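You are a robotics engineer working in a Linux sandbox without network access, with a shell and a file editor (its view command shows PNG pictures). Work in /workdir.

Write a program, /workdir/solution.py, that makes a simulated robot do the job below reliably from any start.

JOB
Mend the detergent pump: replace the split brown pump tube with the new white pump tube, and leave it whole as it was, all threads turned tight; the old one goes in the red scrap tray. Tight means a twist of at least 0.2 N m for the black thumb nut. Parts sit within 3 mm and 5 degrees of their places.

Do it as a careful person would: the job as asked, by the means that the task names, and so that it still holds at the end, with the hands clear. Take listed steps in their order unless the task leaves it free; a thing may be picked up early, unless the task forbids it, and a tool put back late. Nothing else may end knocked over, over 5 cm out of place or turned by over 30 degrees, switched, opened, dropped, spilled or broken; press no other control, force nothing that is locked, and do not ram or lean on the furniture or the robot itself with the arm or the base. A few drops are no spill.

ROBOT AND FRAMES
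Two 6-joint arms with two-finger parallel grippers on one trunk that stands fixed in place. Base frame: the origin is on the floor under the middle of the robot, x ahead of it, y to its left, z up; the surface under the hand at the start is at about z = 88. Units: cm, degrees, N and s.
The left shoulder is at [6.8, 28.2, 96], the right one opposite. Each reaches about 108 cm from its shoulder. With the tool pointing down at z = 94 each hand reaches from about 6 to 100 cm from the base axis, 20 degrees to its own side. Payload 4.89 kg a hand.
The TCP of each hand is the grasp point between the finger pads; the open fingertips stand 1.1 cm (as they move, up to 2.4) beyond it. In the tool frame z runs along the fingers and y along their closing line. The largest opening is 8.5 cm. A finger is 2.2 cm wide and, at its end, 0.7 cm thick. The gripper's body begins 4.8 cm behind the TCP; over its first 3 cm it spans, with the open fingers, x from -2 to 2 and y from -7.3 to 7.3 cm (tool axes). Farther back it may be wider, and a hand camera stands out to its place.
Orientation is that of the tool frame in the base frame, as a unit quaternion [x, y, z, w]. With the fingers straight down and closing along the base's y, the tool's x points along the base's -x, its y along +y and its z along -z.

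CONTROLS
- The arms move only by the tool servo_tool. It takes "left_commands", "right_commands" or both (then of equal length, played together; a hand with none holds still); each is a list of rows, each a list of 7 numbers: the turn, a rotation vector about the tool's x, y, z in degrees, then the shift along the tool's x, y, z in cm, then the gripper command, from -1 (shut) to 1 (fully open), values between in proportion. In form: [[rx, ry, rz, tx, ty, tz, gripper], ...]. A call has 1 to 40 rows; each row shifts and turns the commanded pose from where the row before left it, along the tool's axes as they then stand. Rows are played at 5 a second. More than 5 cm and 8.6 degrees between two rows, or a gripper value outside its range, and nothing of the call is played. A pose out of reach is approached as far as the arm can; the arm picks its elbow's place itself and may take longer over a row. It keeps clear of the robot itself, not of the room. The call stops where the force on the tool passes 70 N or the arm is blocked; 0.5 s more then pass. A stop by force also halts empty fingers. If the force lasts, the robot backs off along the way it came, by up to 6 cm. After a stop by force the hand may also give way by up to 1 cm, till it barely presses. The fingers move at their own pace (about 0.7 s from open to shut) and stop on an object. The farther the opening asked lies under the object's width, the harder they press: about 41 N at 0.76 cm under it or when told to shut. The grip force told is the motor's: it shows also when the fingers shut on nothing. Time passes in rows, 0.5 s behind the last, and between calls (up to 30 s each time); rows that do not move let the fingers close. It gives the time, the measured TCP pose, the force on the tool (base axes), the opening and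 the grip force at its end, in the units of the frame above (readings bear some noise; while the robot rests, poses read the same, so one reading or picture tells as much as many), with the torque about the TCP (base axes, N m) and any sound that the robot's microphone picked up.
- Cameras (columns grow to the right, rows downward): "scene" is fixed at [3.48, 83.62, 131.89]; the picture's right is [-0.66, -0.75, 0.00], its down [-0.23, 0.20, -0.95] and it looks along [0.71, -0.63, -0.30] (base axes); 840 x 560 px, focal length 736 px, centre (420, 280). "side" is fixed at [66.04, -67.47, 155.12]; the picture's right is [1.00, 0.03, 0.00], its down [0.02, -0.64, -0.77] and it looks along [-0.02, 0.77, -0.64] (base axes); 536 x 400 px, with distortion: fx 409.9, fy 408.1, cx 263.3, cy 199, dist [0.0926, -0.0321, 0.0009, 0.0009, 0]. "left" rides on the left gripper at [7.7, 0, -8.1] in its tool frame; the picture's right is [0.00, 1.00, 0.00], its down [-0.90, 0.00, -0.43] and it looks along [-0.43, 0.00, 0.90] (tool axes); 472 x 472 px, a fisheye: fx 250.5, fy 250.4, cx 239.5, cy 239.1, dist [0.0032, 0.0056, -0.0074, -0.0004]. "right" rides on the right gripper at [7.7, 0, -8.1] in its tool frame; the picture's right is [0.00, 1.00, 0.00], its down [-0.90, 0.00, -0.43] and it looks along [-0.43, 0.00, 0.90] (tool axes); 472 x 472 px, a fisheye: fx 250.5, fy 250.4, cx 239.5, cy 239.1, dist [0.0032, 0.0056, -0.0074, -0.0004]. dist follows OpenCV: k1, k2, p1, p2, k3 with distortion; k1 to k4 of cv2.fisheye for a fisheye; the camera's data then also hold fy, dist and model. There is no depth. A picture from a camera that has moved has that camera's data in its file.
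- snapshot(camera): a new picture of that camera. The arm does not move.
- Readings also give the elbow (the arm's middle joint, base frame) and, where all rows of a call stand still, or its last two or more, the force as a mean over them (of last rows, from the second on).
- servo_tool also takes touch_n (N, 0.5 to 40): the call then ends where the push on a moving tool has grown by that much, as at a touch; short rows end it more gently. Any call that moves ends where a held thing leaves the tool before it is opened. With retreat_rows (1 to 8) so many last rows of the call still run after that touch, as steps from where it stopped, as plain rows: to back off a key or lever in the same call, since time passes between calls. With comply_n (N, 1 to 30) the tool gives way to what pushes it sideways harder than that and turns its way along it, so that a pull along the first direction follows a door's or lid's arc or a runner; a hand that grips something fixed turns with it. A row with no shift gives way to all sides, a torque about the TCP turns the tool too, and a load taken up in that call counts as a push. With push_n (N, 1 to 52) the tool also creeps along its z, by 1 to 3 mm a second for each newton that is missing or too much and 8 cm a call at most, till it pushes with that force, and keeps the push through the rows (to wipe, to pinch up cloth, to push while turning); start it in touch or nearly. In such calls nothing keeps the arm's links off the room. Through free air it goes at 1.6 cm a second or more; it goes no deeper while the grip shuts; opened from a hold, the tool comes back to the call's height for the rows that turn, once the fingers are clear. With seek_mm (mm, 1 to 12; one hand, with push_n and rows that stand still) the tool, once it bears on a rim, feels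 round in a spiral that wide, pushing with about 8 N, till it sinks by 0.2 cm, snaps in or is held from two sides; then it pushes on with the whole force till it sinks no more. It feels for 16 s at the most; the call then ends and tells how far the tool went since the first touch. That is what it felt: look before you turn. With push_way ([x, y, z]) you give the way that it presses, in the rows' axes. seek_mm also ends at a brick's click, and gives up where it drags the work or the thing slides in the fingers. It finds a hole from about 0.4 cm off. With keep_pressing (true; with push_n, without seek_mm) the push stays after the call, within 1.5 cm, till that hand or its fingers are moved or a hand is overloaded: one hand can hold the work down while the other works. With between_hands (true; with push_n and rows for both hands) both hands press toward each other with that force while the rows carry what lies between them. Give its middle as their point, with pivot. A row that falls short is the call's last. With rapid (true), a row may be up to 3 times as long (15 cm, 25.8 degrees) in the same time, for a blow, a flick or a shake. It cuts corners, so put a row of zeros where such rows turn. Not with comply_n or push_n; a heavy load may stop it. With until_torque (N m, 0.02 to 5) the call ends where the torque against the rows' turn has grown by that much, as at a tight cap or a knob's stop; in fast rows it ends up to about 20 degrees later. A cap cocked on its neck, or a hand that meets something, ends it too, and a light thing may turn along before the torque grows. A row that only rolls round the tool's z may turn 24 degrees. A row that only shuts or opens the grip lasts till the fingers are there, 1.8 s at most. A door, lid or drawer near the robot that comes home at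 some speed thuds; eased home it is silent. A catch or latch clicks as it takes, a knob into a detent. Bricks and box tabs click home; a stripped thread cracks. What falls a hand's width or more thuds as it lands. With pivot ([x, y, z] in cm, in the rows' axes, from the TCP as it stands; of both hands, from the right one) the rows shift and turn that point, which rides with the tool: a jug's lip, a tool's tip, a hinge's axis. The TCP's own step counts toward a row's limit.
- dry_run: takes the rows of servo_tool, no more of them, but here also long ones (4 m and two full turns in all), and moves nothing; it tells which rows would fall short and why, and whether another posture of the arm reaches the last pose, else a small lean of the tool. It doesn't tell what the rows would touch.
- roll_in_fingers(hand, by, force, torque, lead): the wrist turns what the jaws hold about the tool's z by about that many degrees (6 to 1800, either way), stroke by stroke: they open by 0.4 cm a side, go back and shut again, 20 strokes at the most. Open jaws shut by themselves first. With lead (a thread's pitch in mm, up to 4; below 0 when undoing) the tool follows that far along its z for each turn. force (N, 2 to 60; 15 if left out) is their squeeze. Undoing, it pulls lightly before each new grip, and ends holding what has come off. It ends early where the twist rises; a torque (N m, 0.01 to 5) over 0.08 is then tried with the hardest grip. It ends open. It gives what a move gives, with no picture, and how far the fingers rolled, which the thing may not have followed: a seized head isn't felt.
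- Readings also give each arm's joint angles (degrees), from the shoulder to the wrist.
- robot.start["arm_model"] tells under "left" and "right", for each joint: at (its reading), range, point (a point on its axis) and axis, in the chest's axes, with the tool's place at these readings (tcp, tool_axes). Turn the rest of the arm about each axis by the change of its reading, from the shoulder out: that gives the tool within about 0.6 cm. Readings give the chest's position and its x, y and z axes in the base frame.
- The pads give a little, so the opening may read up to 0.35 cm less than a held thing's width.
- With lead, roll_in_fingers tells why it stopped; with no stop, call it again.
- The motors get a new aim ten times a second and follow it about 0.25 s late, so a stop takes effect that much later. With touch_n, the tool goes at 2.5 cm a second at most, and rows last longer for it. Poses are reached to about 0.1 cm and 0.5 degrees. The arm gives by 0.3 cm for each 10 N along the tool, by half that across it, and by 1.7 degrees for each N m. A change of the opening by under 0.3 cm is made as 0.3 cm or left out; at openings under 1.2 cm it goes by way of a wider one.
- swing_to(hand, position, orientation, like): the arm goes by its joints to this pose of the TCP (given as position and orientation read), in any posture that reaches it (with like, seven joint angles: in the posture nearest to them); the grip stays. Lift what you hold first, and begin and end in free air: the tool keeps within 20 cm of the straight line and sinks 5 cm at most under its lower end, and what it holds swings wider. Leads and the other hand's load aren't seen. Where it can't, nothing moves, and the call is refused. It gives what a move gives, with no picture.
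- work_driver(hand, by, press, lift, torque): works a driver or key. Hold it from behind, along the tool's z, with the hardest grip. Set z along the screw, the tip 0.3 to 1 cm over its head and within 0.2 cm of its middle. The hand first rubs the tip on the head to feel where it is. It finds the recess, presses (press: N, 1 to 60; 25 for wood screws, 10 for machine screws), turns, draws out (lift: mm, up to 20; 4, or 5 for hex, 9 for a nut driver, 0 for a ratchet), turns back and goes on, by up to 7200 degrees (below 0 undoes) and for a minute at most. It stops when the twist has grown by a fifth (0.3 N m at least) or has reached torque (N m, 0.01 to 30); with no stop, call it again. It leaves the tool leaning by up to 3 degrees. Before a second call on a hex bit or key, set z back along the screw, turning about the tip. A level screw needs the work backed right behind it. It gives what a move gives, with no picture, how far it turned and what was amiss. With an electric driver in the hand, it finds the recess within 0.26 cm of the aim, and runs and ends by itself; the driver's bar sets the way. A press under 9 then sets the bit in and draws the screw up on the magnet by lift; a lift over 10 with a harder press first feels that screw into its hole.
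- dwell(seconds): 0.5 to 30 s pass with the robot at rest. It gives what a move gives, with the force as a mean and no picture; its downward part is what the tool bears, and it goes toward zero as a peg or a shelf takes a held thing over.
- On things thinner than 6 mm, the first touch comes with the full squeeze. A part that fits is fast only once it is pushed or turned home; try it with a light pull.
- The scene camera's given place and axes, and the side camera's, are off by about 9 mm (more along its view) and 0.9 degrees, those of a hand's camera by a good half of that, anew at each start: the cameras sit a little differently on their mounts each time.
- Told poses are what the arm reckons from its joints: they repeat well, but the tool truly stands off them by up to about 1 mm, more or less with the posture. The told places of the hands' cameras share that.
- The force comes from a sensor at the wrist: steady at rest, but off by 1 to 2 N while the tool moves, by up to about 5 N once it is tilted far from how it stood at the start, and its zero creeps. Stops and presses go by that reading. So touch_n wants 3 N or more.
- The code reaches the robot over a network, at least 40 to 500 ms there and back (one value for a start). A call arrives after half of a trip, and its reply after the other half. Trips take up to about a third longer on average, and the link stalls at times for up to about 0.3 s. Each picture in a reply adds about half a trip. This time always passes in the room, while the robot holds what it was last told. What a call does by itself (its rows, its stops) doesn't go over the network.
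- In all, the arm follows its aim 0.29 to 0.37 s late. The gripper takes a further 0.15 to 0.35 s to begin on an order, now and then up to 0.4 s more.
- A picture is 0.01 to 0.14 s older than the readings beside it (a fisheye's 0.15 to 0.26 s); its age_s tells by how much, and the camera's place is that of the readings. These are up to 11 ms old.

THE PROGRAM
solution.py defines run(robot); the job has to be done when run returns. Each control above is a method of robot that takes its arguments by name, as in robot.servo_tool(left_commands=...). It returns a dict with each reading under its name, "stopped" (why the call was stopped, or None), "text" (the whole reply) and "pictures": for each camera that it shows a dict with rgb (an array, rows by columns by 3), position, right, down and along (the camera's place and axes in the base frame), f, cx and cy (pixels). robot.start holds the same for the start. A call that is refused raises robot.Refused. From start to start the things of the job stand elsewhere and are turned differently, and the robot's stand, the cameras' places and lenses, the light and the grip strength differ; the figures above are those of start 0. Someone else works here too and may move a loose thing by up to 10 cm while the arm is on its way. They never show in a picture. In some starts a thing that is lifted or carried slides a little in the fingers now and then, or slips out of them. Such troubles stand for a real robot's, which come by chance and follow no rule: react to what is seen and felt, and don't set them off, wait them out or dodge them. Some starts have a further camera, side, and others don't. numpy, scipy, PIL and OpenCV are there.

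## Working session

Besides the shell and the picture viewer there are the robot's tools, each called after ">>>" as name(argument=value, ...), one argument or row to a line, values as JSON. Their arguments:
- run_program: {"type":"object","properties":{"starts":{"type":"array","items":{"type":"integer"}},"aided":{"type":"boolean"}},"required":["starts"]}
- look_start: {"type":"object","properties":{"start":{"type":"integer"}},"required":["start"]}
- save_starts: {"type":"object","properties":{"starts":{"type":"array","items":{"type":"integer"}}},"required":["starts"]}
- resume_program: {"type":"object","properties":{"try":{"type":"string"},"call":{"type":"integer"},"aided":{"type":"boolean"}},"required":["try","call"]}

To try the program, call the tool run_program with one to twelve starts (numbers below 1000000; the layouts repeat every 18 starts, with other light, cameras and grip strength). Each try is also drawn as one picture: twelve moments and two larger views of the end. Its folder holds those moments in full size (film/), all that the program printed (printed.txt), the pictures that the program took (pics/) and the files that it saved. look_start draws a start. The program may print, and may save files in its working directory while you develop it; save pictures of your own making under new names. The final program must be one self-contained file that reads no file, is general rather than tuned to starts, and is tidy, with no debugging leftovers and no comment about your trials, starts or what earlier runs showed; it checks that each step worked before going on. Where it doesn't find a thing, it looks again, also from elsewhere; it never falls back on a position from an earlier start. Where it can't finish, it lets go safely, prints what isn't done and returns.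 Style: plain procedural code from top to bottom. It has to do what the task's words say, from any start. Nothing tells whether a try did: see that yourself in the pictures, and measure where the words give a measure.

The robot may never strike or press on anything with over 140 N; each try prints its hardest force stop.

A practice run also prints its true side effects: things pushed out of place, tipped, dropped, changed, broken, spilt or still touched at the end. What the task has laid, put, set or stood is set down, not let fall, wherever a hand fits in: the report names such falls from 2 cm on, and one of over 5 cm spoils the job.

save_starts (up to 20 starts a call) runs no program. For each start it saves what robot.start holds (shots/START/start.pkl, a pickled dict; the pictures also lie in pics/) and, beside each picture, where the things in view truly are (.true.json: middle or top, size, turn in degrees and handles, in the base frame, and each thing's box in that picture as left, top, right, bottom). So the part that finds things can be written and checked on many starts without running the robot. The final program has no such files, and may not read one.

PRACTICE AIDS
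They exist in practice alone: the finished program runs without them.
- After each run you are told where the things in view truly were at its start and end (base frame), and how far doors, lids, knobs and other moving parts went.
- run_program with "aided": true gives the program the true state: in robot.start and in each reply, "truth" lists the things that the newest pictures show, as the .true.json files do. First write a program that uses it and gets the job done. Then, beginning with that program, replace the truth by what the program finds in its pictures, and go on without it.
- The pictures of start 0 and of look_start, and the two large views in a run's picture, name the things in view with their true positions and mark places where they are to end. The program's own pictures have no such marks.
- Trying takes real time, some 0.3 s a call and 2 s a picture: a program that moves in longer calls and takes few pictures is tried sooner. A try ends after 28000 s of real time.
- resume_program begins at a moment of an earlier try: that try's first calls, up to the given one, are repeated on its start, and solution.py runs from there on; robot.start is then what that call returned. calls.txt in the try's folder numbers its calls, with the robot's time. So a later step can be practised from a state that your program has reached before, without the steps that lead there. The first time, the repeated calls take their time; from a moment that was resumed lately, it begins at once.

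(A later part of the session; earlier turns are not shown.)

```bash
cd /workdir; cat src/30_seeing.py src/40_motion.py
```

```text
# ---------------------------------------------------------------- finding shapes in a hand camera's picture

MOUNT = frame((7.7, 0, -8.1)) @ frame(turn=(0, -25.5, 0)) @ frame(turn=(0, 0, 90))


def camera_of(view):
    return view.tool @ view.mount


def pixels(view, points):
    p = carry(inv(camera_of(view)), points)
    off = np.hypot(p[..., 0], p[..., 1]) + 1e-9
    angle, lens = np.arctan2(off, p[..., 2]), view.lens
    scale = angle * np.polyval([*lens['dist'][::-1], 1], angle ** 2) / off
    return np.stack([lens['cx'] + lens['f'] * scale * p[..., 0], lens['cy'] + lens['fy'] * scale * p[..., 1]], -1)


def sample(image, at):
    return cv2.remap(image, at.astype(np.float32), None, cv2.INTER_LINEAR)


def gripper_end(y, opening):
    """How far along the tool's z the gripper hides the view at this y, with a little to spare."""
    out, tip = abs(y) - opening / 2, fingertip(opening) + 0.15
    return -4.4 if out < -2.6 else tip - 4.6 if out < -0.15 else tip if out < 1.1 else tip - 2.0 - 0.75 * out


def make_view(picture, tool, mount, opening):
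    """A picture with the camera's pose and with masks of the lens's field and of what the gripper leaves clear.

    Its rgb has the tints trebled, so that the clear cover has edges; its hsv is balanced on the counter's grey.
    """
    rgb = np.float32(picture['rgb'])
    view = SimpleNamespace(rgb=3 * rgb - 2 * rgb.mean(2, keepdims=True), lens=picture, tool=tool, mount=mount, opening=opening)
    view.directions = edge_directions(view.rgb)
    view.field = np.zeros(rgb.shape[:2], np.uint8)
    view.field[6:-6, 6:-6] = 1
    view.field[np.hypot(*(np.indices(view.field.shape) - view.field.shape[0] / 2)) > 255] = 0
    view.clear = view.field.copy()
    for y in np.arange(-7.5, 7.5, 0.1):
        corners = [(x, y + dy, z) for x in (-1.4, 1.4) for dy in (0, 0.1) for z in (-9, -5, gripper_end(y + 0.05, opening))]
        cv2.fillConvexPoly(view.clear, cv2.convexHull(pixels(view, carry(tool, np.array(corners))).astype(np.int32)), 0)
    grey = np.median(rgb[view.clear > 0], axis=0) + 1
    view.hsv = cv2.cvtColor(np.uint8(np.minimum(rgb * grey.mean() / grey, 255)), cv2.COLOR_RGB2HSV)
    return view


def colour_mask(view, colour):
    return np.float32(sum(cv2.inRange(view.hsv, low, high) > 0 for low, high in COLOURS[colour]))


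def edge_directions(image):
    """Per pixel, the doubled angle of the edge's normal as a vector; short where the edge is faint."""
    gx, gy = (cv2.Sobel(image, -1, *order, scale=1 / 8) for order in ((1, 0), (0, 1)))
    tensor = np.dstack([(gx * gx - gy * gy).mean(2), (2 * gx * gy).mean(2)])
    return tensor / (norm(tensor, axis=2, keepdims=True) + 5)


def outline(edges, pose, eye):
    """Where the edges of a shape at this pose are seen from the eye."""
    points, along, rounding = carry(pose, edges[:, :3]), edges[:, 3:6] @ pose[:3, :3].T, edges[:, 6:]
    across = np.cross(along, points - eye)
    distance = norm(across, axis=1, keepdims=True) + 1e-9
    across, sine = across / distance, np.clip(rounding / distance, -0.9, 0.9)
    return points + rounding * (across * np.sqrt(1 - sine ** 2) - sine * np.cross(across, along)), along


def hidden(points, eye, scene):
    way = (eye - points) / norm(eye - points, axis=1, keepdims=True)
    rays = points[:, None] + way[:, None] * np.r_[0, 0.08, 0.16, np.arange(0.3, 9, 0.2)][:, None]
    covered = np.zeros(len(points), bool)
    for thing, pose in scene:
        local = carry(inv(pose), rays)
        for depth in thing.solids:
            covered |= (depth(local) < -0.015).any(1)
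    return covered


def in_picture(view, points):
    """Which points are in the picture and not behind the gripper."""
    at = pixels(view, points)[None]
    local = carry(inv(view.tool), points)
    between_fingers = (abs(local[:, 1]) < view.opening / 2 - 0.15) & (local[:, 2] > -2)
    return np.where(between_fingers, sample(view.field, at)[0], sample(view.clear, at)[0]) > 0


def edges_of(scene):
    return np.concatenate([np.c_[carry(pose, t.edges[:, :3]), t.edges[:, 3:6] @ pose[:3, :3].T, t.edges[:, 6]] for t, pose in scene])


def seen_edges(view, edges, pose):
    """Pixels of the edges and their normals in the picture."""
    points, along = outline(edges, pose, camera_of(view)[:3, 3])
    at = pixels(view, points)
    normal = (pixels(view, points + 0.01 * along) - at)[:, ::-1] * [1, -1]
    return at, normal / (norm(normal, axis=1, keepdims=True) + 1e-9)


def nearest_edge(view, at, normal, reach):
    """How far along each normal the likeliest edge of the picture lies; nan where there is none."""
    steps = np.arange(-reach - 1.5, reach + 1.6, 0.5)
    across = at[:, None] + normal[:, None] * steps[:, None]
    profile = sum(sample(view.rgb, across + shift * normal[:, None, ::-1] * [1, -1]) for shift in (-1.2, 0, 1.2)) / 3
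    slope = np.sqrt(((profile[:, 2:] - profile[:, :-2]) ** 2).mean(2))
    slope = (slope[:, 2:] + 2 * slope[:, 1:-1] + slope[:, :-2]) / 4
    before, here, after, steps = slope[:, :-2], slope[:, 1:-1], slope[:, 2:], steps[3:-3]
    peak = steps + 0.25 * (before - after) / np.minimum(before - 2 * here + after, -1e-6)
    merit = (here >= before) * (here > after) * (here > 2.5) * np.sqrt(here) * np.exp(-1.4 * (steps / reach) ** 2)
    best = np.arange(len(at)), merit.argmax(1)
    return np.where(merit[best] > 0, peak[best], np.nan)


def visible_edges(view, scene, pose, others):
    """The edges of the scene that this view shows, and their share of those that are turned to it."""
    eye, edges = camera_of(view)[:3, 3], edges_of(scene)
    points, along = outline(edges, pose, eye)
    facing = norm(np.cross(along, points - eye), axis=1) > 0.4 * norm(points - eye, axis=1)
    exposed = facing & ~hidden(points, eye, placed(scene, pose))
    visible = exposed & in_picture(view, points) & ~hidden(points, eye, others)
    return edges[visible], visible.sum() / exposed.sum()


def edge_misses(view, edges, pose, nudged, span):
    """A row for each edge: how far off the picture's edge is, then how far each nudged pose moves it."""
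    at, normal = seen_edges(view, edges, pose)
    moves = [((pixels(view, outline(edges, p, camera_of(view)[:3, 3])[0]) - at) * normal).sum(1) for p in nudged]
    return np.column_stack([nearest_edge(view, at, normal, span), *moves])


def edges_match(view, edges, pose):
    at, normal = seen_edges(view, edges, pose)
    doubled = np.c_[normal[:, 0] ** 2 - normal[:, 1] ** 2, 2 * normal.prod(1)]
    aligned = (sample(view.directions, at[None])[0] * doubled).sum(1) > 0.35
    return aligned & (abs(nearest_edge(view, at, normal, 2)) < 1.2)


def colours_match(view, thing, pose):
    spots = carry(pose, thing.spots)
    return sample(colour_mask(view, thing.colour), pixels(view, spots)[None])[0][in_picture(view, spots)]


def fit(views, scene, pose, spread, reach=0.4, others=()):
    """Move the scene from this pose till its edges lie on those of the pictures.

    spread tells how far it may shift along and turn about its own axes, reach how far off an edge may be at first.
    Gives the pose, the share of its edges that is shown, and the shares of those and of its colour that match.
    """
    reach *= views[0].lens['f'] / norm(pose[:3, 3] - camera_of(views[0])[:3, 3])
    change, found, spread = np.zeros(6), pose, np.array(spread, float)
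    for turn, span in enumerate(np.geomspace(max(reach, 2), 2, 8).tolist() + [2, 2]):
        if turn % 4 == 0:
            edges, shares = zip(*(visible_edges(view, scene, found, others) for view in views))
            sights = [sight for sight in zip(views, edges) if len(sight[1]) >= 10]
            if not sights:
                return SimpleNamespace(pose=pose, match=0.0, shown=0.0, colour=0.0)
        nudged = [pose @ frame(*(change + 1e-3 * d).reshape(2, 3)) for d in np.eye(6)]
        misses = np.concatenate([edge_misses(*sight, found, nudged, span) for sight in sights])
        misses = misses[np.isfinite(misses[:, 0])]
        off, slopes, step = misses[:, 0], misses[:, 1:] / 1e-3, np.zeros(6)
        for _ in range(3):
            weighted = slopes.T / (0.3 * span) ** 2 / (1 + ((off - slopes @ step) / (span / 3)) ** 2)
            step = np.linalg.solve(weighted @ slopes + np.diag(spread ** -2), weighted @ off - change / spread ** 2)
        change = change + step
        found = pose @ frame(*change.reshape(2, 3))
    colours = np.concatenate([colours_match(view, *placed(scene, found)[0]) for view, _ in sights])
    return SimpleNamespace(pose=found, match=np.concatenate([edges_match(*sight, found) for sight in sights]).mean(),
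                           shown=np.mean(shares), colour=colours.sum() / max(len(colours), 1))


def plan_of(scene, lie):
    """The scene seen from above as it lies: points on its level edges, their normals' angles, and its coloured spots."""
    eye = np.array([0, 0, 40.0])
    points, along = outline(edges_of(scene), lie, eye)
    keep = np.flatnonzero((abs(along[:, 2]) < 0.8) & ~hidden(points, eye, placed(scene, lie)))
    keep = keep[::len(keep) // 130 + 1]
    return points[keep], np.degrees(np.arctan2(along[keep, 1], along[keep, 0])) + 90, carry(lie, scene[0][0].spots)


def flat_layers(views, colour, x, y, levels):
    """The pictures laid flat at each level: how well they bear out an edge, for twelve normals, and last the colour."""
    layers = np.zeros((13, len(levels), *x.shape), np.float32)
    normals = np.float32([(np.cos(a), np.sin(a)) for a in np.arange(12) * np.pi / 6])
    for view in views:
        smooth, mask = cv2.GaussianBlur(view.rgb, (0, 0), 0.8), colour_mask(view, colour)
        for k, z in enumerate(levels):
            at = pixels(view, np.dstack([x, y, 0 * x + z]))
            clear = cv2.erode(sample(view.clear, at), np.ones((3, 3)))
            directions = cv2.GaussianBlur(edge_directions(sample(smooth, at)) * clear[..., None], (0, 0), 1)
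            layers[:12, k] += np.tensordot(normals, directions, (1, 2))
            layers[12, k] += sample(mask, at) * clear
    return np.int16(60 * layers)


def search(views, scene, centre, radius, heights, count, lies=(np.eye(4),)):
    """The likeliest poses of the scene within radius of the centre and between these heights above the counter.

    For each way it may lie and each yaw, its plan is slid over the pictures laid flat.
    """
    plans = [plan_of(scene, lie) for lie in lies]
    extent = np.concatenate([np.r_[points, spots] for points, _, spots in plans])
    size = norm(extent[:, :2], axis=1).max()
    cell = 0.25 if size > 2.5 else 0.125
    inner, margin, steps = 2 * int(radius / cell) + 1, int(size / cell) + 2, int(np.ptp(heights) / 2 / cell) + 1
    axis = (np.arange(inner + 2 * margin) - margin - inner // 2) * cell
    x, y = np.meshgrid(centre[0] + axis, centre[1] + axis)
    levels = COUNTER + heights[0] + 2 * cell * np.arange(steps + int(extent[:, 2].max() / 2 / cell) + 1)
    layers = flat_layers(views, scene[0][0].colour, x, y, levels)

    def mean_at(points, kinds):
        total = np.zeros((steps, inner, inner), np.int16)
        for kind, (i, j, k) in zip(kinds, np.round(points / (cell, cell, 2 * cell)).astype(int) + (margin, margin, 0)):
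            total += layers[kind, max(k, 0):max(k, 0) + steps, j:j + inner, i:i + inner]
        return total / np.float32(len(points))

    peaks = []
    for lie, (points, angles, spots) in zip(lies, plans):
        best, best_yaw = np.full((2, steps, inner, inner), -np.inf, np.float32)
        for yaw in np.arange(0, 360, np.degrees(2 * cell / size)):
            turned = level((0, 0, 0), yaw)
            score = mean_at(carry(turned, points), np.round((angles + yaw) / 15).astype(int) % 12)
            score += 0.3 * mean_at(carry(turned, spots), [12] * len(spots))
            best_yaw[score > best] = yaw
            best = np.maximum(best, score)
        for _ in range(max(2, count // len(lies))):
            k, j, i = np.unravel_index(best.argmax(), best.shape)
            peaks.append((best[k, j, i], level((x[0, i + margin], y[j + margin, 0], levels[k]), best_yaw[k, j, i]) @ lie))
            best[:, np.hypot(x - x[0, i + margin], y - y[j + margin, 0])[margin:-margin, margin:-margin] < 1.2] = -np.inf
    return [pose for _, pose in sorted(peaks, key=lambda peak: -peak[0])[:count]]


def true_mount(views, poses, scene):
    """The camera's place on the hand that makes these sightings of a standing scene agree, its pose then, and the misfit."""
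    points = edges_of(scene)[::5, :3]
    seen = [carry(inv(camera_of(view)) @ pose, points) for view, pose in zip(views, poses)]

    def solution(x):
        return MOUNT @ frame(x[:3], x[3:6]), level((x[6], x[7], COUNTER), x[8])

    def misfit(x):
        mount, pose = solution(x)
        gaps = np.concatenate([carry(view.tool @ mount, p) - carry(pose, points) for view, p in zip(views, seen)])
        return np.r_[gaps.ravel() / np.sqrt(len(points)), 0.02 * x[:6]]
    best = least_squares(misfit, np.r_[np.zeros(6), poses[0][:2, 3], yaw_of(poses[0])])
    return *solution(best.x), norm(best.fun[:-6]) / np.sqrt(len(views))


# ---------------------------------------------------------------- moving the arms
# One hand works at a time. job.aim is its commanded pose, job.hold the pose of the held part in its tool frame.

WRIST = 24.5


def tool_now(job):
    turn = Rotation.from_quat(job.reading[job.hand + '_orientation']).as_rotvec(degrees=True)
    return frame(job.reading[job.hand + '_position'], turn)


def opening(job):
    return job.reading[job.hand + '_opening']


def bearing(hand, place):
    """The yaw of a downward tool at this place when its wrist joint is in mid range."""
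    x, y = place[0] - 6, place[1] - 42 * SIDES[hand]
    return np.degrees(np.arctan2(y, x) + SIDES[hand] * np.arcsin(min(1, 13.3 / np.hypot(x, y))))


def wrist_angle(hand, tool):
    return wrapped(yaw_of(tool @ DOWN) - bearing(hand, tool[:3, 3]))


def ceiling(hand, place):
    """How high a downward tool can get over this place."""
    out = np.sqrt(np.maximum(0, (place[0] - 6) ** 2 + (place[1] - 42 * SIDES[hand]) ** 2 - 13.3 ** 2)) - 10
    return 71.5 + np.sqrt(np.maximum(0, 81.68 ** 2 - out ** 2))


def rows_to(job, end, step):
    """Rows for a straight move, turning the way round that keeps the wrist joint within its range."""
    places = np.array([job.aim[:3, 3], end[:3, 3]])
    yaws = np.array([bearing(job.hand, p[:3, 3]) + wrist_angle(job.hand, p) for p in (job.aim, end)])
    leans = np.array([turn_of(inv(tool_at((0, 0, 0), y)) @ p) for y, p in zip(yaws, (job.aim, end))])
    count = int(max(norm(places[1] - places[0]) / step, (abs(yaws[1] - yaws[0]) + norm(leans[1] - leans[0])) / 8)) + 1
    rows, before = [], job.aim
    for share in np.arange(1, count + 1) / count:
        mix = np.array([1 - share, share])
        change = inv(before) @ tool_at(mix @ places, mix @ yaws) @ frame(turn=mix @ leans)
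        turn, shift = turn_of(change).round(1), change[:3, 3].round(2)
        rows.append([*turn.tolist(), *shift.tolist(), job.grip])
        before = before @ frame(shift, turn)
    return rows


def settle(job):
    """Let the arm come to rest and make sure that the fingers still have their part."""
    job.reading = job.robot.dwell(seconds=0.5)
    if job.held and opening(job) < 0.5:
        job.poses[job.held], job.held = tool_now(job) @ job.hold, None
        raise Lost


def play(job, rows, **options):
    """Play rows and keep track of the commanded pose. Tells whether all of them were played."""
    for first in range(0, len(rows), 40):
        job.reading = job.robot.servo_tool(**{job.hand + '_commands': rows[first:first + 40]}, **options)
        if job.reading['stopped'] or 'push_n' in options or 'out of reach' in job.reading['text']:
            job.aim = tool_now(job)
            settle(job)
            return False
    for row in rows:
        job.aim = job.aim @ frame(row[3:6], row[:3])
    return True


def move(job, pose, step=4.0):
    if not play(job, rows_to(job, pose, step)) and not near(job.aim, pose, 1, 5):
        raise Trouble(f"the {job.hand} hand can't get to {pose[:3, 3].round(1)}")
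    miss = inv(job.aim) @ tool_now(job)
    job.aim = job.aim @ frame(0.25 * miss[:3, 3], 0.25 * turn_of(miss))


def touches(job, pose, gently=True):
    """Move toward the pose; tells whether something stopped the hand on the way."""
    return not play(job, rows_to(job, pose, 0.15 if gently else 0.5), touch_n=3.5 if gently else 6)


def roll(job, by, pitch=0.0, **options):
    angles = np.linspace(0, by, int(abs(by) / 23.5) + 2)
    steps = zip(np.diff(angles.round(1)).tolist(), np.diff((pitch * angles / 360).round(2)).tolist())
    return play(job, [[0, 0, turn, 0, 0, shift, job.grip] for turn, shift in steps], **options)


def set_opening(job, width):
    job.grip = float(np.clip(width / 4.25 - 1, -1, 1))
    play(job, [[0, 0, 0, 0, 0, 0, job.grip]])


def wrist_of(tool):
    return carry(tool, np.array([0, 0, -WRIST]))


def lowest(job, tool):
    """The height of the fingertips or of the held part, whichever is lower."""
    points = [(-1.1, 0, 2.3), (1.1, 0, 2.3), *(carry(job.hold, THINGS[job.held].points) if job.held else ())]
    return carry(tool, np.array(points))[:, 2].min()


def aloft(job, tool):
    """The pose raised till the fingers and their part pass over the pump, as far as the arm reaches."""
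    wrist = wrist_of(tool)
    return raised(tool, min(max(0, COUNTER + 10.8 - lowest(job, tool)), ceiling(job.hand, wrist) + WRIST - wrist[2]))


def rise(job):
    above = aloft(job, job.aim)
    if above[2, 3] > job.aim[2, 3] + 0.5:
        move(job, above, 1.5)


def travel(job, pose):
    """Go up and across to above this pose."""
    rise(job)
    move(job, aloft(job, pose))


def rest(job):
    travel(job, tool_at((36, 41 * SIDES[job.hand], COUNTER + 20), 0))


def use(job, hand):
    """Take the working hand out of the way and go on with this one."""
    if hand != job.hand:
        rest(job)
        job.hand, job.grip = hand, 1.0
        job.aim = tool_now(job)
```

```bash
cd /workdir; cat src/50_finding.py src/60_handling.py
```

```text
# ---------------------------------------------------------------- keeping track of the things
# job.poses holds where the loose things were last seen, job.mounted the parts on the pump, in the pump's frame.

PLOT = np.stack(np.meshgrid(np.arange(24, 90, 0.5), np.arange(-50, 62, 0.5), COUNTER), -1)[:, :, 0]
PADS = frame((0, 0, 1.5))


def scene_of(job, name):
    parts = job.mounted if name == 'pump' else {}
    return [(THINGS[name], np.eye(4))] + [(THINGS[part], seat) for part, seat in parts.items()]


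def surroundings(job, name):
    return [item for other, pose in job.poses.items() if other != name for item in placed(scene_of(job, other), pose)]


def middle_of(job, name):
    return carry(job.poses[name], np.array(THINGS[name].middle))


def on_counter(pose):
    return level((*pose[:2, 3], COUNTER), yaw_of(pose))


def off_counter(name, pose):
    """How far the thing is from standing flat on the counter."""
    return norm(carry(pose - on_counter(pose), THINGS[name].points), axis=1).max()


def look(job):
    """A view from the resting hand. It also tells anew how the held part sits in the fingers."""
    settle(job)
    picture = job.robot.snapshot(camera=job.hand)['pictures'][job.hand]
    tool = tool_now(job)
    tool[:3, :3] = Rotation.from_matrix(np.c_[picture['right'], picture['down'], picture['along']] @ MOUNT[:3, :3].T).as_matrix()
    view = make_view(picture, tool, job.mounts.get(job.hand, MOUNT), opening(job))
    if job.held:
        scene, pads = [(THINGS[job.held], inv(PADS) @ job.hold)], tool @ PADS
        fits = [fit([view], scene, pads @ frame((0, 0, slid)), (0.05, 0.05, 0.5, 1.5, 4, 1)) for slid in (0, 0.5, 1)]
        best = max(fits, key=lambda found: found.match)
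        if best.match >= 0.5:
            job.hold = inv(tool) @ best.pose @ inv(PADS) @ job.hold
    return view


def look_from(job, x, y, wrist=0, height=20):
    place = np.array([max(x, 34), y, COUNTER + height])
    while ceiling(job.hand, place) < place[2]:
        place[:2] += 0.02 * ((6, 42 * SIDES[job.hand]) - place[:2])
    travel(job, tool_at(place, bearing(job.hand, place) + wrist))
    return look(job)


def twin(job, name, pose):
    """Whether another thing of the same shape is at this pose."""
    points = THINGS[name].points
    return any(len(other.points) == len(points) and norm(carry(pose - there, points.mean(0))) < THINGS[name].room / 3
               for other, there in surroundings(job, name))


def likeliest(job, name, fits):
    """The best of the fits that the pictures bear out and that isn't another thing of the same shape, or None."""
    thing = THINGS[name]
    fits = [found for found in fits if found.match >= thing.least_match and found.colour >= thing.least_colour and found.shown > 0.4
            and not twin(job, name, found.pose)]
    return max(fits, key=merit, default=None)


def merit(found):
    return found.match * found.shown ** 0.3


def note(job, name, pose):
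    """Keep the thing's new pose; of two that look alike, the one that is nearer to the last."""
    alike = [pose @ level((0, 0, 0), turn) for turn in range(0, 360, THINGS[name].repeat or 360)]
    job.poses[name] = min(alike, key=lambda new: norm(turn_of(inv(new) @ job.poses[name])))


def sighting(job, view, name, radius=13):
    """The best fit of the standing thing in this view, within radius of the hand, or None."""
    scene, others = scene_of(job, name), [(THINGS[job.held], view.tool @ job.hold)] if job.held not in (None, 'cover') else []
    heights, spread = ((0, 0), (0.5, 0.5, 0.03, 0.1, 0.1, 3)) if job.hand in job.mounts else ((-2, 2), (1, 1, 0.7, 2, 2, 3))
    starts = search([view], scene, view.tool[:2, 3], radius, heights, 5)
    if name in job.poses:
        last = job.poses[name]
        starts.append(last if off_counter(name, last) > 0.3 else on_counter(last))
    fits = [fit([view], scene, pose, spread, 0.5, others) for pose in starts]
    for x, y, z, yaw in job.chance.normal(0, (0.5, 0.5, spread[2], 3), (12, 4)):
        best = max(fits, key=lambda found: merit(found) * (found.colour >= THINGS[name].least_colour))
        if 0.25 < best.match < 0.8:
            fits.append(fit([view], scene, level(best.pose[:3, 3] + (x, y, z), yaw_of(best.pose) + yaw), spread, 0.8, others))
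    return likeliest(job, name, fits)


def sighted(job, view, name, radius=13):
    """Tells whether the view shows the thing, and notes where."""
    found = sighting(job, view, name, radius)
    if found:
        note(job, name, found.pose)
    return bool(found)


def places_round(job, name):
    """Where to look for a thing: where it was last seen, then farther and farther out."""
    steps = sorted(np.ndindex(5, 5), key=lambda step: np.hypot(step[0] - 1.9, step[1] - 2))
    places = middle_of(job, name)[:2] + 10 * (np.array(steps) - 2)
    return [place for place in places if place[1] * SIDES[job.hand] > -20][:13]


def find(job, name):
    """Find a standing thing that isn't where it was."""
    if not any(sighted(job, look_from(job, *place), name, 22) for place in places_round(job, name)):
        raise Trouble(f"the {name} can't be found")


def lies_of(part):
    """The ways a part may lie, with its middle over the origin and its lowest point level with it."""
    step = part.tilts.step
    turns = [level((0, 0, 0), -yaw) @ frame(turn=(tilt, 0, 0)) @ level((0, 0, 0), yaw) for tilt in part.tilts
             for yaw in np.arange(0, part.repeat or 1, step / max(np.sin(np.radians(tilt)), 0.01))]
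    return [frame(-np.r_[carry(turn, part.points).mean(0)[:2], carry(turn, part.points)[:, 2].min()]) @ turn for turn in turns]


def tracing(job, views, name, centre):
    """The best fit of the part in these views, however it lies, or None. It neither floats nor sinks into things."""
    part, others = THINGS[name], surroundings(job, name)
    middle = frame(part.points.mean(0))
    size = norm(carry(inv(middle), part.points), axis=1).max()

    def gap(pose):
        return clearance(carry(pose, part.points), others)

    def fit_from(pose, turn=(0, 0, 0)):
        found = fit(views, [(part, inv(middle))], pose @ middle @ frame(turn=turn), [0.5] * 3 + [40 / size] * 3, 0.6, others)
        found.pose = found.pose @ inv(middle)
        found.match -= np.interp(gap(found.pose), (-0.4, -0.12, 0.2, 2), (0.3, 0, 0, 0.2))
        return found

    starts = search(views, scene_of(job, name), centre, 11, (0, 9.5), 250, lies_of(part))
    starts = [pose for pose in starts if -0.6 < gap(pose) < 1.5 and not twin(job, name, pose)][:25]
    fits = [fit_from(pose) for pose in starts]
    fits += [fit_from(found.pose, (0, 180, 0)) for found in fits if 180 in part.tilts]
    for best in sorted(fits, key=merit)[-3:]:
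        for turn in job.chance.standard_t(3, (int(40 / size), 3)) * 50 / size:
            if 0.3 < best.match < 0.8:
                best = max(best, fit_from(best.pose, turn), key=merit)
        fits.append(best)
    return likeliest(job, name, fits)


def traced(job, name, centre):
    """Look at this place from three sides. Tells whether the part is there, and notes how it lies."""
    views = [look_from(job, *centre, wrist, 16.5) for wrist in (-120, 0, 120)]
    sighted(job, views[1], 'pump')
    found = tracing(job, views, name, centre)
    if found:
        note(job, name, found.pose)
    return bool(found)


def trace(job, name):
    """Find a part that may have fallen, on the counter or on something."""
    for centre in places_round(job, name):
        if traced(job, name, centre):
            if norm(middle_of(job, name)[:2] - centre) > 7:
                traced(job, name, middle_of(job, name)[:2])
            return
    raise Trouble(f"the {name} can't be found")


def close_in(job, name, tool_pose):
    """Hover above tool_pose(), which depends on where the named thing is, till a look from there leaves it the same."""
    for _ in range(6):
        last = job.poses[name]
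        travel(job, tool_pose())
        view = look(job)
        seen = sighted(job, view, name)
        if name not in ('pump', 'tray') and not (seen and apart(job.poses[name], last) < 1.5):
            raise Lost
        if not seen:
            find(job, name)
        elif near(job.aim, aloft(job, tool_pose()), 1, 6):
            return view
    raise Trouble(f"the {name} can't be seen steadily")


def bare_counter(view):
    """For each point of the plot, how far all round it the view shows plain counter."""
    bare = view.clear * (norm(edge_directions(cv2.GaussianBlur(view.rgb, (0, 0), 1.5)), axis=2) < 0.7)
    bare = np.pad(sample(cv2.erode(bare, np.ones((3, 3))), pixels(view, PLOT))[1:-1, 1:-1], 1)
    regions = cv2.connectedComponents(bare, connectivity=4)[1]
    largest = np.bincount(regions[bare > 0], minlength=1).argmax()
    return 0.5 * cv2.distanceTransform(bare * (regions == largest), cv2.DIST_L2, 5)


def survey(job):
    """Find the pump, the new tube and the tray, and map where the counter is bare."""
    seen = {'pump': [], 'new tube': [], 'tray': []}
    for x, ys, wrist in ((62, (38, 14), 0), (72, (48, 26, 4), 0), (50, (48, 26, 4), 0), (68, (46, 30, 12), 60), (68, (46, 30, 12), -60)):
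        for hand in ('right', 'left'):
            use(job, hand)
            job.bare = np.maximum(job.bare, bare_counter(look(job)))
            for y in ys:
                view = look_from(job, x, y * SIDES[hand], wrist)
                job.bare = np.maximum(job.bare, bare_counter(view))
                for name, fits in seen.items():
                    fits.extend(filter(None, [sighting(job, view, name, 28)]))
        if all(seen.values()):
            job.poses = {name: on_counter(max(fits, key=merit).pose) for name, fits in seen.items()}
            return
    raise Trouble('not found: ' + ', '.join(name for name, fits in seen.items() if not fits))


def calibrate(job, name):
    """Learn how the camera sits on this hand by seeing a standing thing from several sides."""
    for more in (0, 25, -25, 0):
        views, poses = [], []
        for ahead, aside, wrist, pitch in ((-8, 5, 0, -10), (-8, -5, 0, -10), (0, 0, -120, 0), (0, 0, 0, 0), (0, 0, 120, 0)):
            middle = middle_of(job, name)
            over = level((*middle[:2], COUNTER + 13), bearing(job.hand, middle))
            travel(job, over @ tool_at((ahead, aside, 0), wrist + more, pitch))
            view = look(job)
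            if sighted(job, view, name, 18):
                views.append(view)
                poses.append(job.poses[name])
        if len(views) < 4:
            find(job, name)
            continue
        mount, pose, misfit = true_mount(views, poses, scene_of(job, name))
        if misfit < 0.25:
            job.mounts[job.hand], job.poses[name] = mount, pose
            return
    raise Trouble(f"the {job.hand} camera's views of the {name} don't agree")


# ---------------------------------------------------------------- taking and putting parts

PITCH = 0.1
TURNS = 6
STROKE = 320
TIGHT = 0.35
SPARE = 1.6


def handy(job, name, pose):
    """A round part may as well be turned to suit the wrist."""
    return pose if THINGS[name].repeat else level(pose[:3, 3], bearing(job.hand, pose[:3, 3]))


def pose_of(job, name):
    return handy(job, name, job.poses['pump'] @ job.mounted[name] if name in job.mounted else job.poses[name])


def seat_of(job, name, above=0):
    return handy(job, name, job.poses['pump'] @ raised(THINGS[name].seat, above))


def grip_of(job, name):
    """The tool's pose for taking the part, the way round that the wrist can also bring to the part's seat."""
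    poses = [pose_of(job, name)] + [seat_of(job, name)] * (name != 'old tube')
    grips = [[pose @ tool_at(THINGS[name].grip, yaw) for pose in poses] for yaw in (0, 180)]
    return min(grips, key=lambda tools: max(abs(wrist_angle(job.hand, tool)) for tool in tools))[0]


def shut_on(job, width):
    set_opening(job, 0)
    if abs(opening(job) - width) > 0.4:
        set_opening(job, width + SPARE)
        raise Lost


def take(job, tool, width, wide):
    """Come down to this pose with the fingers so wide, and shut them on something of this width."""
    set_opening(job, wide)
    move(job, at_height(tool, job.aim[2, 3]))
    if touches(job, tool, gently=False) and not near(job.aim, tool, 0.4, 3):
        raise Lost
    shut_on(job, width)


def grasp(job, name):
    close_in(job, 'pump' if name in job.mounted else name, lambda: grip_of(job, name))
    take(job, grip_of(job, name), THINGS[name].width, THINGS[name].width + SPARE)


def stroke(job, name, way, **options):
    """Take the nut anew and turn it through the wrist's range, way 1 down its thread, -1 up. Tells how far."""
    set_opening(job, THINGS[name].width + 1.2)
    roll(job, wrist_angle(job.hand, job.aim) - way * STROKE / 2)
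    shut_on(job, THINGS[name].width)
    roll(job, way * STROKE, PITCH, **options)
    return STROKE / 2 - way * wrist_angle(job.hand, job.aim)


def unscrew(job, name):
    """Turn the gripped nut up its thread till a light pull lifts it off."""
    turned = 360 * (job.mounted[name] - THINGS[name].seat)[2, 3] / PITCH
    for _ in range(14):
        if turned > 360 * (TURNS - 1.5):
            start = job.aim
            if not touches(job, raised(start, 0.6)):
                return
            move(job, start)
        turned += stroke(job, name, -1, **({'until_torque': 0.2} if turned > 360 else {}))
    raise Trouble(f"the {name} doesn't come off")


def lift(job, name):
    """Lift the gripped part, slowly at first."""
    job.held = name
    job.poses.pop(name, None)
    job.mounted.pop(name, None)
    move(job, raised(job.aim, min(2, aloft(job, job.aim)[2, 3] - job.aim[2, 3])), 0.3)
    rise(job)


def pick(job, name):
    grasp(job, name)
    job.hold = inv(grip_of(job, name)) @ pose_of(job, name)
    if 'nut' in name and name in job.mounted:
        unscrew(job, name)
    lift(job, name)


def back_off(job):
    """Let go, lift the hand off and open it wide."""
    job.held = None
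    set_opening(job, opening(job) + SPARE)
    rise(job)
    set_opening(job, 8.5)


def gap_to(job, goal):
    return (inv(goal) @ tool_now(job) @ job.hold)[2, 3]


def lower(job, goal, way):
    """Lower the held part toward the goal through these (y, z) points of the goal's frame, till it bears."""
    tools = [goal @ frame((0, y, z)) @ inv(job.hold) for y, z in way]
    move(job, at_height(tools[0], job.aim[2, 3]))
    for number, tool in enumerate(tools):
        if touches(job, tool, gently=number > 0) and job.aim[2, 3] > tool[2, 3] + 0.25:
            break


def lying_at(job, middle, wrist=0):
    """The pose of the held part when it lies at this place."""
    yaw = bearing(job.hand, middle) + wrist + yaw_of(DOWN @ job.hold)
    return level(middle, yaw) @ inv(frame(THINGS[job.held].middle))


def set_down(job, goal):
    """Put the held part down by touch and look at it. Gives that view, or None if something is in the way."""
    name = job.held
    lower(job, goal, [(0, 1.2), (0, -0.7)])
    if abs(gap_to(job, goal)) > 0.35:
        look(job)
        if abs(gap_to(job, goal)) > 0.45:
            rise(job)
            return None
    job.poses[name] = goal
    back_off(job)
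    view = look(job)
    if not sighted(job, view, name) or apart(job.poses[name], goal) > 1.5:
        raise Lost
    return view


def free_spot(job, room, hands, close_to):
    """The place on the bare counter, with this much room and in these hands' reach, that is nearest to close_to."""
    free = job.bare >= room
    for hand in hands:
        free &= ceiling(hand, np.moveaxis(PLOT, 2, 0)) > COUNTER + 27
    for other in job.poses:
        free &= norm((PLOT - middle_of(job, other))[..., :2], axis=2) >= room + THINGS[other].room
    if not free.any():
        raise Trouble('there is no room on the counter')
    spots = PLOT[free]
    return spots[(norm(spots - close_to, axis=1) + 0.3 * spots[:, 0]).argmin()]


def park(job, name, wrist=0):
    """Put the held part aside on the counter. Tells whether it lies there."""
    spot = free_spot(job, THINGS[name].room, SIDES if name == 'old tube' else [job.hand], middle_of(job, 'pump'))
    travel(job, lying_at(job, spot, wrist) @ inv(job.hold))
    look(job)
    if set_down(job, lying_at(job, spot, wrist)):
        return True
    job.bare = np.minimum(job.bare, norm(PLOT - spot, axis=2))
    return False


def scrap(job, name):
    """Put the held part in the tray. Tells whether it lies there."""
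    def goal():
        return lying_at(job, (*job.poses['tray'][:2, 3], COUNTER + 0.4))
    close_in(job, 'tray', lambda: goal() @ inv(job.hold))
    view = set_down(job, goal())
    return bool(view) and sighted(job, view, 'tray') and norm(middle_of(job, name) - middle_of(job, 'tray')) < 2.5


def check_seat(job, name):
    """Make sure by a look that the part is where it belongs."""
    view, seat = close_in(job, 'pump', lambda: grip_of(job, name)), seat_of(job, name)
    others = [(thing, pose) for thing, pose in surroundings(job, name) if thing is not THINGS[name]]
    found = fit([view], scene_of(job, name), seat, (0.1, 0.1, 0.1, 2, 2, 3), others=others)
    if found.match < 0.5 or not near(found.pose, seat, 0.3, 5):
        raise Lost


def tighten(job, name):
    """Screw down a nut that stands on its thread. It has to get tight, and not before its last turns."""
    grasp(job, name)
    turned = 0
    while turned + STROKE < 360 * TURNS - 100:
        by = stroke(job, name, 1, until_torque=0.2)
        turned += by
        if by < STROKE - 10:
            break
    for _ in range(4):
        job.reading = job.robot.roll_in_fingers(hand=job.hand, by=900, force=40, torque=TIGHT, lead=10 * PITCH)
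        turned += job.reading['fingers rolled']
        tight = 'torque asked for' in job.reading['text']
        if tight:
            break
    job.aim, job.mounted[name] = tool_now(job), THINGS[name].seat
    back_off(job)
    if not tight or turned < 360 * (TURNS - 1.5):
        raise Lost


def mount(job, name):
    """Put the held part in its place on the pump. Tells whether it sits there."""
    part, above = THINGS[name], TURNS * PITCH * ('nut' in name)
    if abs(wrist_angle(job.hand, seat_of(job, name) @ inv(job.hold))) > 170:
        park(job, name, 90)
        return False
    close_in(job, 'pump', lambda: seat_of(job, name, above) @ inv(job.hold))
    goal = seat_of(job, name, above)
    lower(job, goal, part.way_in)
    for feeling in ({}, {'seek_mm': 5}):
        if gap_to(job, goal) > 0.35:
            play(job, [[0, 0, 0, 0, 0, 0, job.grip]] * 10, push_n=7, **feeling)
    if abs(gap_to(job, goal)) > 0.35:
        park(job, name)
        return False
    job.mounted[name] = raised(part.seat, above)
    back_off(job)
    if above:
        tighten(job, name)
    check_seat(job, name)
    return True
```

```bash
cd /workdir; cat src/65_astray.py src/70_job.py; cat dev/wrap.py; cat dev/sum.sh; ls runs | tail -30; nproc
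```

```text
# ---------------------------------------------------------------- parts that have gone astray

def righting(hold):
    """The tool's turn in which a part that is held like this is as upright as can be, with the camera kept up."""
    return tool_at((0, 0, 0), 0, np.clip(np.degrees(np.arctan2(hold[0, 2], -hold[2, 2])), -15, 70))


def workable(job, tool):
    """Whether the arm can bring the tool to this pose from above, and keeps off the things behind the pump."""
    return (abs(wrist_angle(job.hand, tool)) < 170 and lowest(job, aloft(job, tool)) > COUNTER + 9.5
            and wrist_of(tool)[0] < max(tool[0, 3], job.poses['pump'][0, 3]) + 3)


def pinches_on(job, name):
    """Poses of the tool that would hold the part as it lies, each with the width there and the opening to come with.

    Firm ones that set it upright come first; the more pinches have failed, the more is left to chance.
    """
    pose, options = job.poses[name], []
    for point, patch, axis, width in THINGS[name].pinches:
        x, y, z = pose[:3, :3] @ axis
        square = tool_at((0, 0, 0), np.degrees(np.arctan2(-x, y))) @ frame(turn=(-np.degrees(np.arcsin(np.clip(z, -1, 1))), 0, 0))
        whim = job.chance.uniform(0, 40 * job.misses)
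        for _ in range(150 if abs(z) < 0.5 else 0):
            pitch, spare = np.clip(job.chance.normal(0, 28), -40, 40), job.chance.choice([0.8, 1.2, SPARE])
            aside, off = job.chance.uniform(-0.8, 0.8), patch * job.chance.uniform(-1, 1, 3)
            tool = frame(carry(pose, point + off)) @ square @ frame(turn=(0, pitch, 0)) @ frame((aside, 0, -fingertip(width)))
            hold = inv(tool) @ pose
            cost = tilt_of(righting(hold) @ hold) + 0.3 * tilt_of(tool @ DOWN) + 10 * (abs(aside) + norm(off) - spare) + width + whim
            options += [(cost - 15 * deep, tool @ frame((0, 0, deep)), width, width + spare) for deep in (0.3, 0.6, 1, 1.4)]
    return [option[1:] for option in sorted(options, key=lambda option: option[0])]


def best_pinch(job, name):
    """The first pinch that has room, or else the least cramped one, of those that let the part be set down gently."""
    part, pose = THINGS[name], job.poses[name]
    scene = surroundings(job, name) + [(part, pose)]
    headroom, best, best_room = relief(scene, middle_of(job, name)), None, -1
    for tool, width, wide in pinches_on(job, name):
        room, upright, shut = headroom(carry(tool, hand_points(wide))), righting(inv(tool) @ pose), hand_points(width + 0.3)
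        if room > best_room and workable(job, tool):
            fall = carry(upright @ inv(tool) @ pose, part.points)[:, 2].min() - carry(upright, shut)[:, 2].min()
            if fall < 0.7 and clearance(carry(tool, shut), scene) > 0:
                best, best_room = (tool, width, wide), room
                if room > 0:
                    break
    if not best:
        raise Lost
    return best


def lay_aside(job):
    """Set the held part down by touch, well away from everything and as upright as can be, and draw the fingers out."""
    spot = free_spot(job, 9.5, [job.hand], (44, 40 * SIDES[job.hand], COUNTER))
    tools = [level(spot, bearing(job.hand, spot) + wrist) @ righting(job.hold) for wrist in (0, 45, -45)]
    tools = [raised(tool, COUNTER - lowest(job, tool)) for tool in tools]
    tool = max(tools, key=lambda tool: min(3, clearance(carry(raised(tool, 3), hand_points(8.5)), surroundings(job, job.held)) // 1))
    travel(job, tool)
    if not touches(job, raised(tool, 1.5), gently=False):
        touches(job, raised(tool, -1.5))
    job.poses[job.held], job.held = tool_now(job) @ job.hold, None
    set_opening(job, opening(job) + SPARE)
    move(job, job.aim @ frame((0, 0, -6)), 0.5)


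def retrieve(job, name):
    """Find the part anew. Tells whether it can be taken in the usual way; if not, it is moved and set more upright."""
    part = THINGS[name]
    if name in job.mounted:
        job.poses[name] = job.poses['pump'] @ job.mounted.pop(name)
    rise(job)
    set_opening(job, 8.5)
    trace(job, name)
    pose = job.poses[name]
    above = np.clip(pose[2, 3] - seat_of(job, name)[2, 3], 0, TURNS * PITCH) * ('nut' in name)
    if tilt_of(pose) < 12 and near(handy(job, name, pose), seat_of(job, name, above), 0.35, 6):
        job.mounted[name] = raised(part.seat, above)
        del job.poses[name]
        return True
    if off_counter(name, pose) < 1.3 and tilt_of(pose) < 12:
        if relief(surroundings(job, name), middle_of(job, name))(carry(grip_of(job, name), hand_points(part.width + SPARE))) > -0.1:
            return True
    tool, width, wide = best_pinch(job, name)
    job.misses += 1
    travel(job, raised(tool, 3.5))
    take(job, tool, width, wide)
    job.hold, job.misses = inv(job.aim) @ pose, 0
    lift(job, name)
    lay_aside(job)
    return False


def shift(job, name, put):
    """Take the part and put it, anew whenever it slips out or doesn't end where it should."""
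    lost = False
    for _ in range(16):
        try:
            lost = lost and not retrieve(job, name)
            if not lost:
                if not job.held:
                    pick(job, name)
                if put(job, name):
                    job.to_do.pop(0)
                    return
        except Lost:
            lost = True
    raise Trouble(f"the {name} doesn't get to its place")


# ---------------------------------------------------------------- the job

TAKEN_OFF = ('first nut', 'second nut', 'cover', 'rotor', 'old tube')
PUT_ON = ('new tube', 'rotor', 'cover', 'first nut', 'second nut')


def best_hand(job, *names):
    return max(SIDES, key=lambda hand: min(ceiling(hand, middle_of(job, name)) for name in names))


def mend(job):
    survey(job)
    worker = best_hand(job, 'pump', 'new tube')
    use(job, worker)
    calibrate(job, 'pump')
    trace(job, 'new tube')
    for name in TAKEN_OFF:
        shift(job, name, park)

    use(job, best_hand(job, 'tray', 'old tube'))
    if job.hand not in job.mounts:
        calibrate(job, 'old tube')
    shift(job, 'old tube', scrap)

    use(job, worker)
    for name in PUT_ON:
        shift(job, name, mount)


def let_go(job):
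    """Put down what the hand still holds and take the hand away."""
    try:
        if job.held:
            lay_aside(job)
    except Lost:
        pass
    back_off(job)
    rest(job)


def run(robot):
    job = SimpleNamespace(robot=robot, reading=robot.start, hand='left', grip=1.0, held=None, hold=None, mounts={}, poses={},
                          mounted={name: THINGS[name].seat for name in TAKEN_OFF}, bare=np.zeros(PLOT.shape[:2]),
                          chance=np.random.default_rng(0), misses=0,
                          to_do=[f'take off the {name}' for name in TAKEN_OFF] + ['put the old tube in the tray']
                          + [f'put on the {name}' for name in PUT_ON])
    job.aim = tool_now(job)
    try:
        mend(job)
    except (Trouble, robot.Refused) as trouble:
        print(f'Stopped because {trouble}.')
    try:
        let_go(job)
    except (Trouble, robot.Refused) as trouble:
        print(f'The hand is not clear because {trouble}.')
    print('Not done: ' + ', '.join(job.to_do) + '.' if job.to_do else 'The pump is mended.')


# ======== development logging (not part of the final program)
import pickle, time, traceback, functools
_F = open('dev.txt', 'w'); _LOG = []; _J = [None]; _N = [0]; _TRUTH = [None]
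np.set_printoptions(precision=2, suppress=True, linewidth=200)
def say(*a):
    print(*a, file=_F); _F.flush()
_NAMES = {'pump': ('detergent pump', (0, -2.2, 4.5)), 'tray': ('red scrap tray', (0, 0, 1.4)), 'old tube': ('split brown pump tube', (0, -1.3, 1.72)),
          'new tube': ('new white pump tube', (0, -1.3, 1.72)), 'rotor': ('pump rotor', (0, 0, 1.6)), 'cover': ('clear pump cover', (0, 0, 1.1)),
          'first nut': ('black thumb nut', (0, 0, 0.75)), 'second nut': ('black thumb nut', (0, 0, 0.75))}
def _err(name, pose):
    n, c = _NAMES[name]; c = carry(pose, np.array(c))
    ts = [t for t in (_TRUTH[0] or []) if t['name'] == n and 'centre' in t]
    if not ts: return ''
    t = min(ts, key=lambda t: norm(c - t['centre']))
    return ' ERR %s yaw %.1f tilt %.1f/%s' % (c - t['centre'], wrapped(yaw_of(pose) - t['yaw']) if THINGS[name].repeat else 0, tilt_of(pose), t['tilt'])
class _Robot:
    def __init__(s, r): s.r = r; s.start = r.start; s.Refused = r.Refused
    def __getattr__(s, k):
        def call(**kw):
            r = getattr(s.r, k)(**kw); _N[0] += 1
            if k == 'snapshot': _TRUTH[0] = r.get('truth'); return r
            h = _J[0].hand if _J[0] else 'left'
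            extra = [l for l in r['text'].split('\n') if not l.startswith(('clock', 'chest', 'left_', 'right_', 'left joints', 'right joints'))]
            if extra or k == 'roll_in_fingers' or 'touch_n' in kw:
                say('      #%d t%.0f %s %s p%s F%s T%s op%.2f %s' % (_N[0], r['clock'], k[:5], {a: b for a, b in kw.items() if 'commands' not in a and a != 'hand'}, r[h + '_position'], r[h + '_force'], r[h + '_wrist_torque'], r[h + '_opening'], '; '.join(extra)[:200]))
            return r
        return call
def _wrap(fname, after=None, before=True):
    f = globals()[fname]
    def g(job, *a, **k):
        _J[0] = job
        args = [x if isinstance(x, (str, int, float)) else getattr(x, '__name__', '') for x in a]
        if before: say('#%d t%.0f' % (_N[0], job.reading['clock']), fname, *args)
        try: out = f(job, *a, **k)
        except Exception as e:
            if fname in ('pick', 'park', 'scrap', 'mount', 'mend', 'retrieve'): say('   !!', fname, repr(e), 'tool', tool_now(job)[:3, 3], 'op', opening(job))
            raise
        if after: after(job, out, *a)
        return out
    g.__name__ = fname
    globals()[fname] = g
def _after_look(job, view):
    _LOG.append(dict(tag=job.held or '', cam=job.hand, pic=view.lens, reading={k: v for k, v in job.reading.items() if k not in ('pictures', 'truth')}, truth=_TRUTH[0], call=_N[0],
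                     state={k: (dict(v) if isinstance(v, dict) else v) for k, v in vars(job).items() if k not in ('robot', 'reading', 'bare', 'chance')}))
    with open('look%03d.pkl' % (len(_LOG) - 1), 'wb') as f: pickle.dump(_LOG[-1], f)
    s = '   look %d at %s w%.0f' % (len(_LOG) - 1, view.tool[:3, 3], wrist_angle(job.hand, view.tool))
    if job.held and len(_FITS) >= 3:
        nominal = min((inv(tool_at(THINGS[job.held].grip, a)) for a in (0, 180)), key=lambda n: norm(turn_of(inv(n) @ job.hold)))
        d = inv(PADS) @ job.hold @ inv(nominal) @ PADS
        s += ' HOLD %s %s m%.2f' % (d[:3, 3], turn_of(d), max(x.match for x in _FITS[-3:])) + _err(job.held, view.tool @ job.hold)
    say(s)
_FITS = []; _fit = fit
def fit(*a, **k):
    _FITS.append(_fit(*a, **k)); return _FITS[-1]
_sighting = sighting
def sighting(job, view, name, *a, **k):
    n = len(_FITS); t = time.time(); f = _sighting(job, view, name, *a, **k)
    rest_ = [x for x in _FITS[n:] if (not f or apart(x.pose, f.pose) > 1) and x.shown > 0.4]
    second = max(rest_, key=lambda x: x.match, default=None)
    say('      see', name, 'NONE' if not f else '%s y%.0f m%.2f s%.2f c%.2f' % (f.pose[:3, 3], yaw_of(f.pose), f.match, f.shown, f.colour) + _err(name, f.pose),
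        '' if not second else '| 2nd m%.2f c%.2f %s' % (second.match, second.colour, second.pose[:2, 3].round()), '%.1fs' % (time.time() - t))
    return f
_true_mount = true_mount
def true_mount(*a):
    m, p, r = _true_mount(*a); d = inv(MOUNT) @ m; say('   mount', d[:3, 3], turn_of(d), 'rms %.3f' % r); return m, p, r
_tracing = tracing
def tracing(job, views, name, centre):
    n = len(_FITS); t = time.time(); f = _tracing(job, views, name, centre)
    pts = THINGS[name].points; say('      TR', len(_LOG) - 3, name.replace(' ', '_'), *np.round(centre, 2))
    rest_ = [x for x in _FITS[n:] if x.shown > 0.4 and (not f or norm(carry(x.pose, pts).mean(0) - carry(f.pose, pts).mean(0)) > 1 or x.pose[:3, 2] @ f.pose[:3, 2] < 0.9)]
    second = max(rest_, key=lambda x: x.match, default=None)
    say('      TRACE', name, 'NONE' if not f else '%s y%.0f m%.2f s%.2f c%.2f' % (f.pose[:3, 3], yaw_of(f.pose), f.match, f.shown, f.colour) + _err(name, f.pose),
        '' if not second else '| 2nd m%.2f c%.2f %s t%.0f' % (second.match, second.colour, second.pose[:3, 3].round(1), tilt_of(second.pose)), '%.1fs' % (time.time() - t))
    return f
_wrap('look', _after_look, False)
for _n in ('mend', 'survey', 'calibrate', 'find', 'pick', 'unscrew', 'let_go', 'lay_aside', 'tighten'): _wrap(_n)
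for _n in ('park', 'scrap', 'mount', 'retrieve'): _wrap(_n, lambda job, out, *a, _n=_n: say('   ->', _n, out))
_check_seat = check_seat
def check_seat(job, name):
    try: _check_seat(job, name)
    finally:
        if name in job.mounted:
            d = inv(seat_of(job, name)) @ _FITS[-1].pose
            say('   seat m%.2f s%.2f' % (_FITS[-1].match, _FITS[-1].shown), 'off', d[:3, 3], turn_of(d), _err(name, seat_of(job, name)))
_wrap('lower', lambda job, out, goal, way: say('   lower gap %.2f' % gap_to(job, goal)), False)
_wrap('take', lambda job, out, *a: say('   taken op %.2f' % opening(job)), False)
_wrap('best_pinch', lambda job, out, name: say('   pinch', out[0][:3, 3], 'lean %.0f w%.0f width %.1f wide %.1f left %.0f' % (tilt_of(out[0] @ DOWN), wrist_angle(job.hand, out[0]), out[1], out[2],
      tilt_of(righting(inv(out[0]) @ job.poses[name]) @ inv(out[0]) @ job.poses[name]))), False)
_run = run
def run(robot):
    t = time.time()
    try: _run(_Robot(robot))
    except Exception: say(traceback.format_exc()); raise
    say('real %.0f s, %d calls' % (time.time() - t, _N[0]))
#!/bin/bash
for r in "$@"; do echo "== $r"; /workdir/dev/log.sh $r | grep -i "DROP\|!!\|retrieve\|TRACE\|pinch\|real\|False\|left the\|find \|mount \[\|lower gap [0-9]*[1-9]\.\|lower gap 0\.[3-9]\|seat m0.[0-6]\|Traceback\|Error\|out of reach\|heard" | grep -v "\-> retrieve True" | cut -c1-170; done
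024_start14
024_start2
024_start3
024_start8
025_start10
025_start11
025_start12
025_start13
025_start6
025_start7
026_start10
026_start11
026_start15
026_start16
026_start17
026_start7
027_start11
027_start15
027_start16
027_start17
027_start20
027_start22
028_start11
028_start15
028_start16
028_start22
028_start25
028_start26
028_start27
028_start30
2
```

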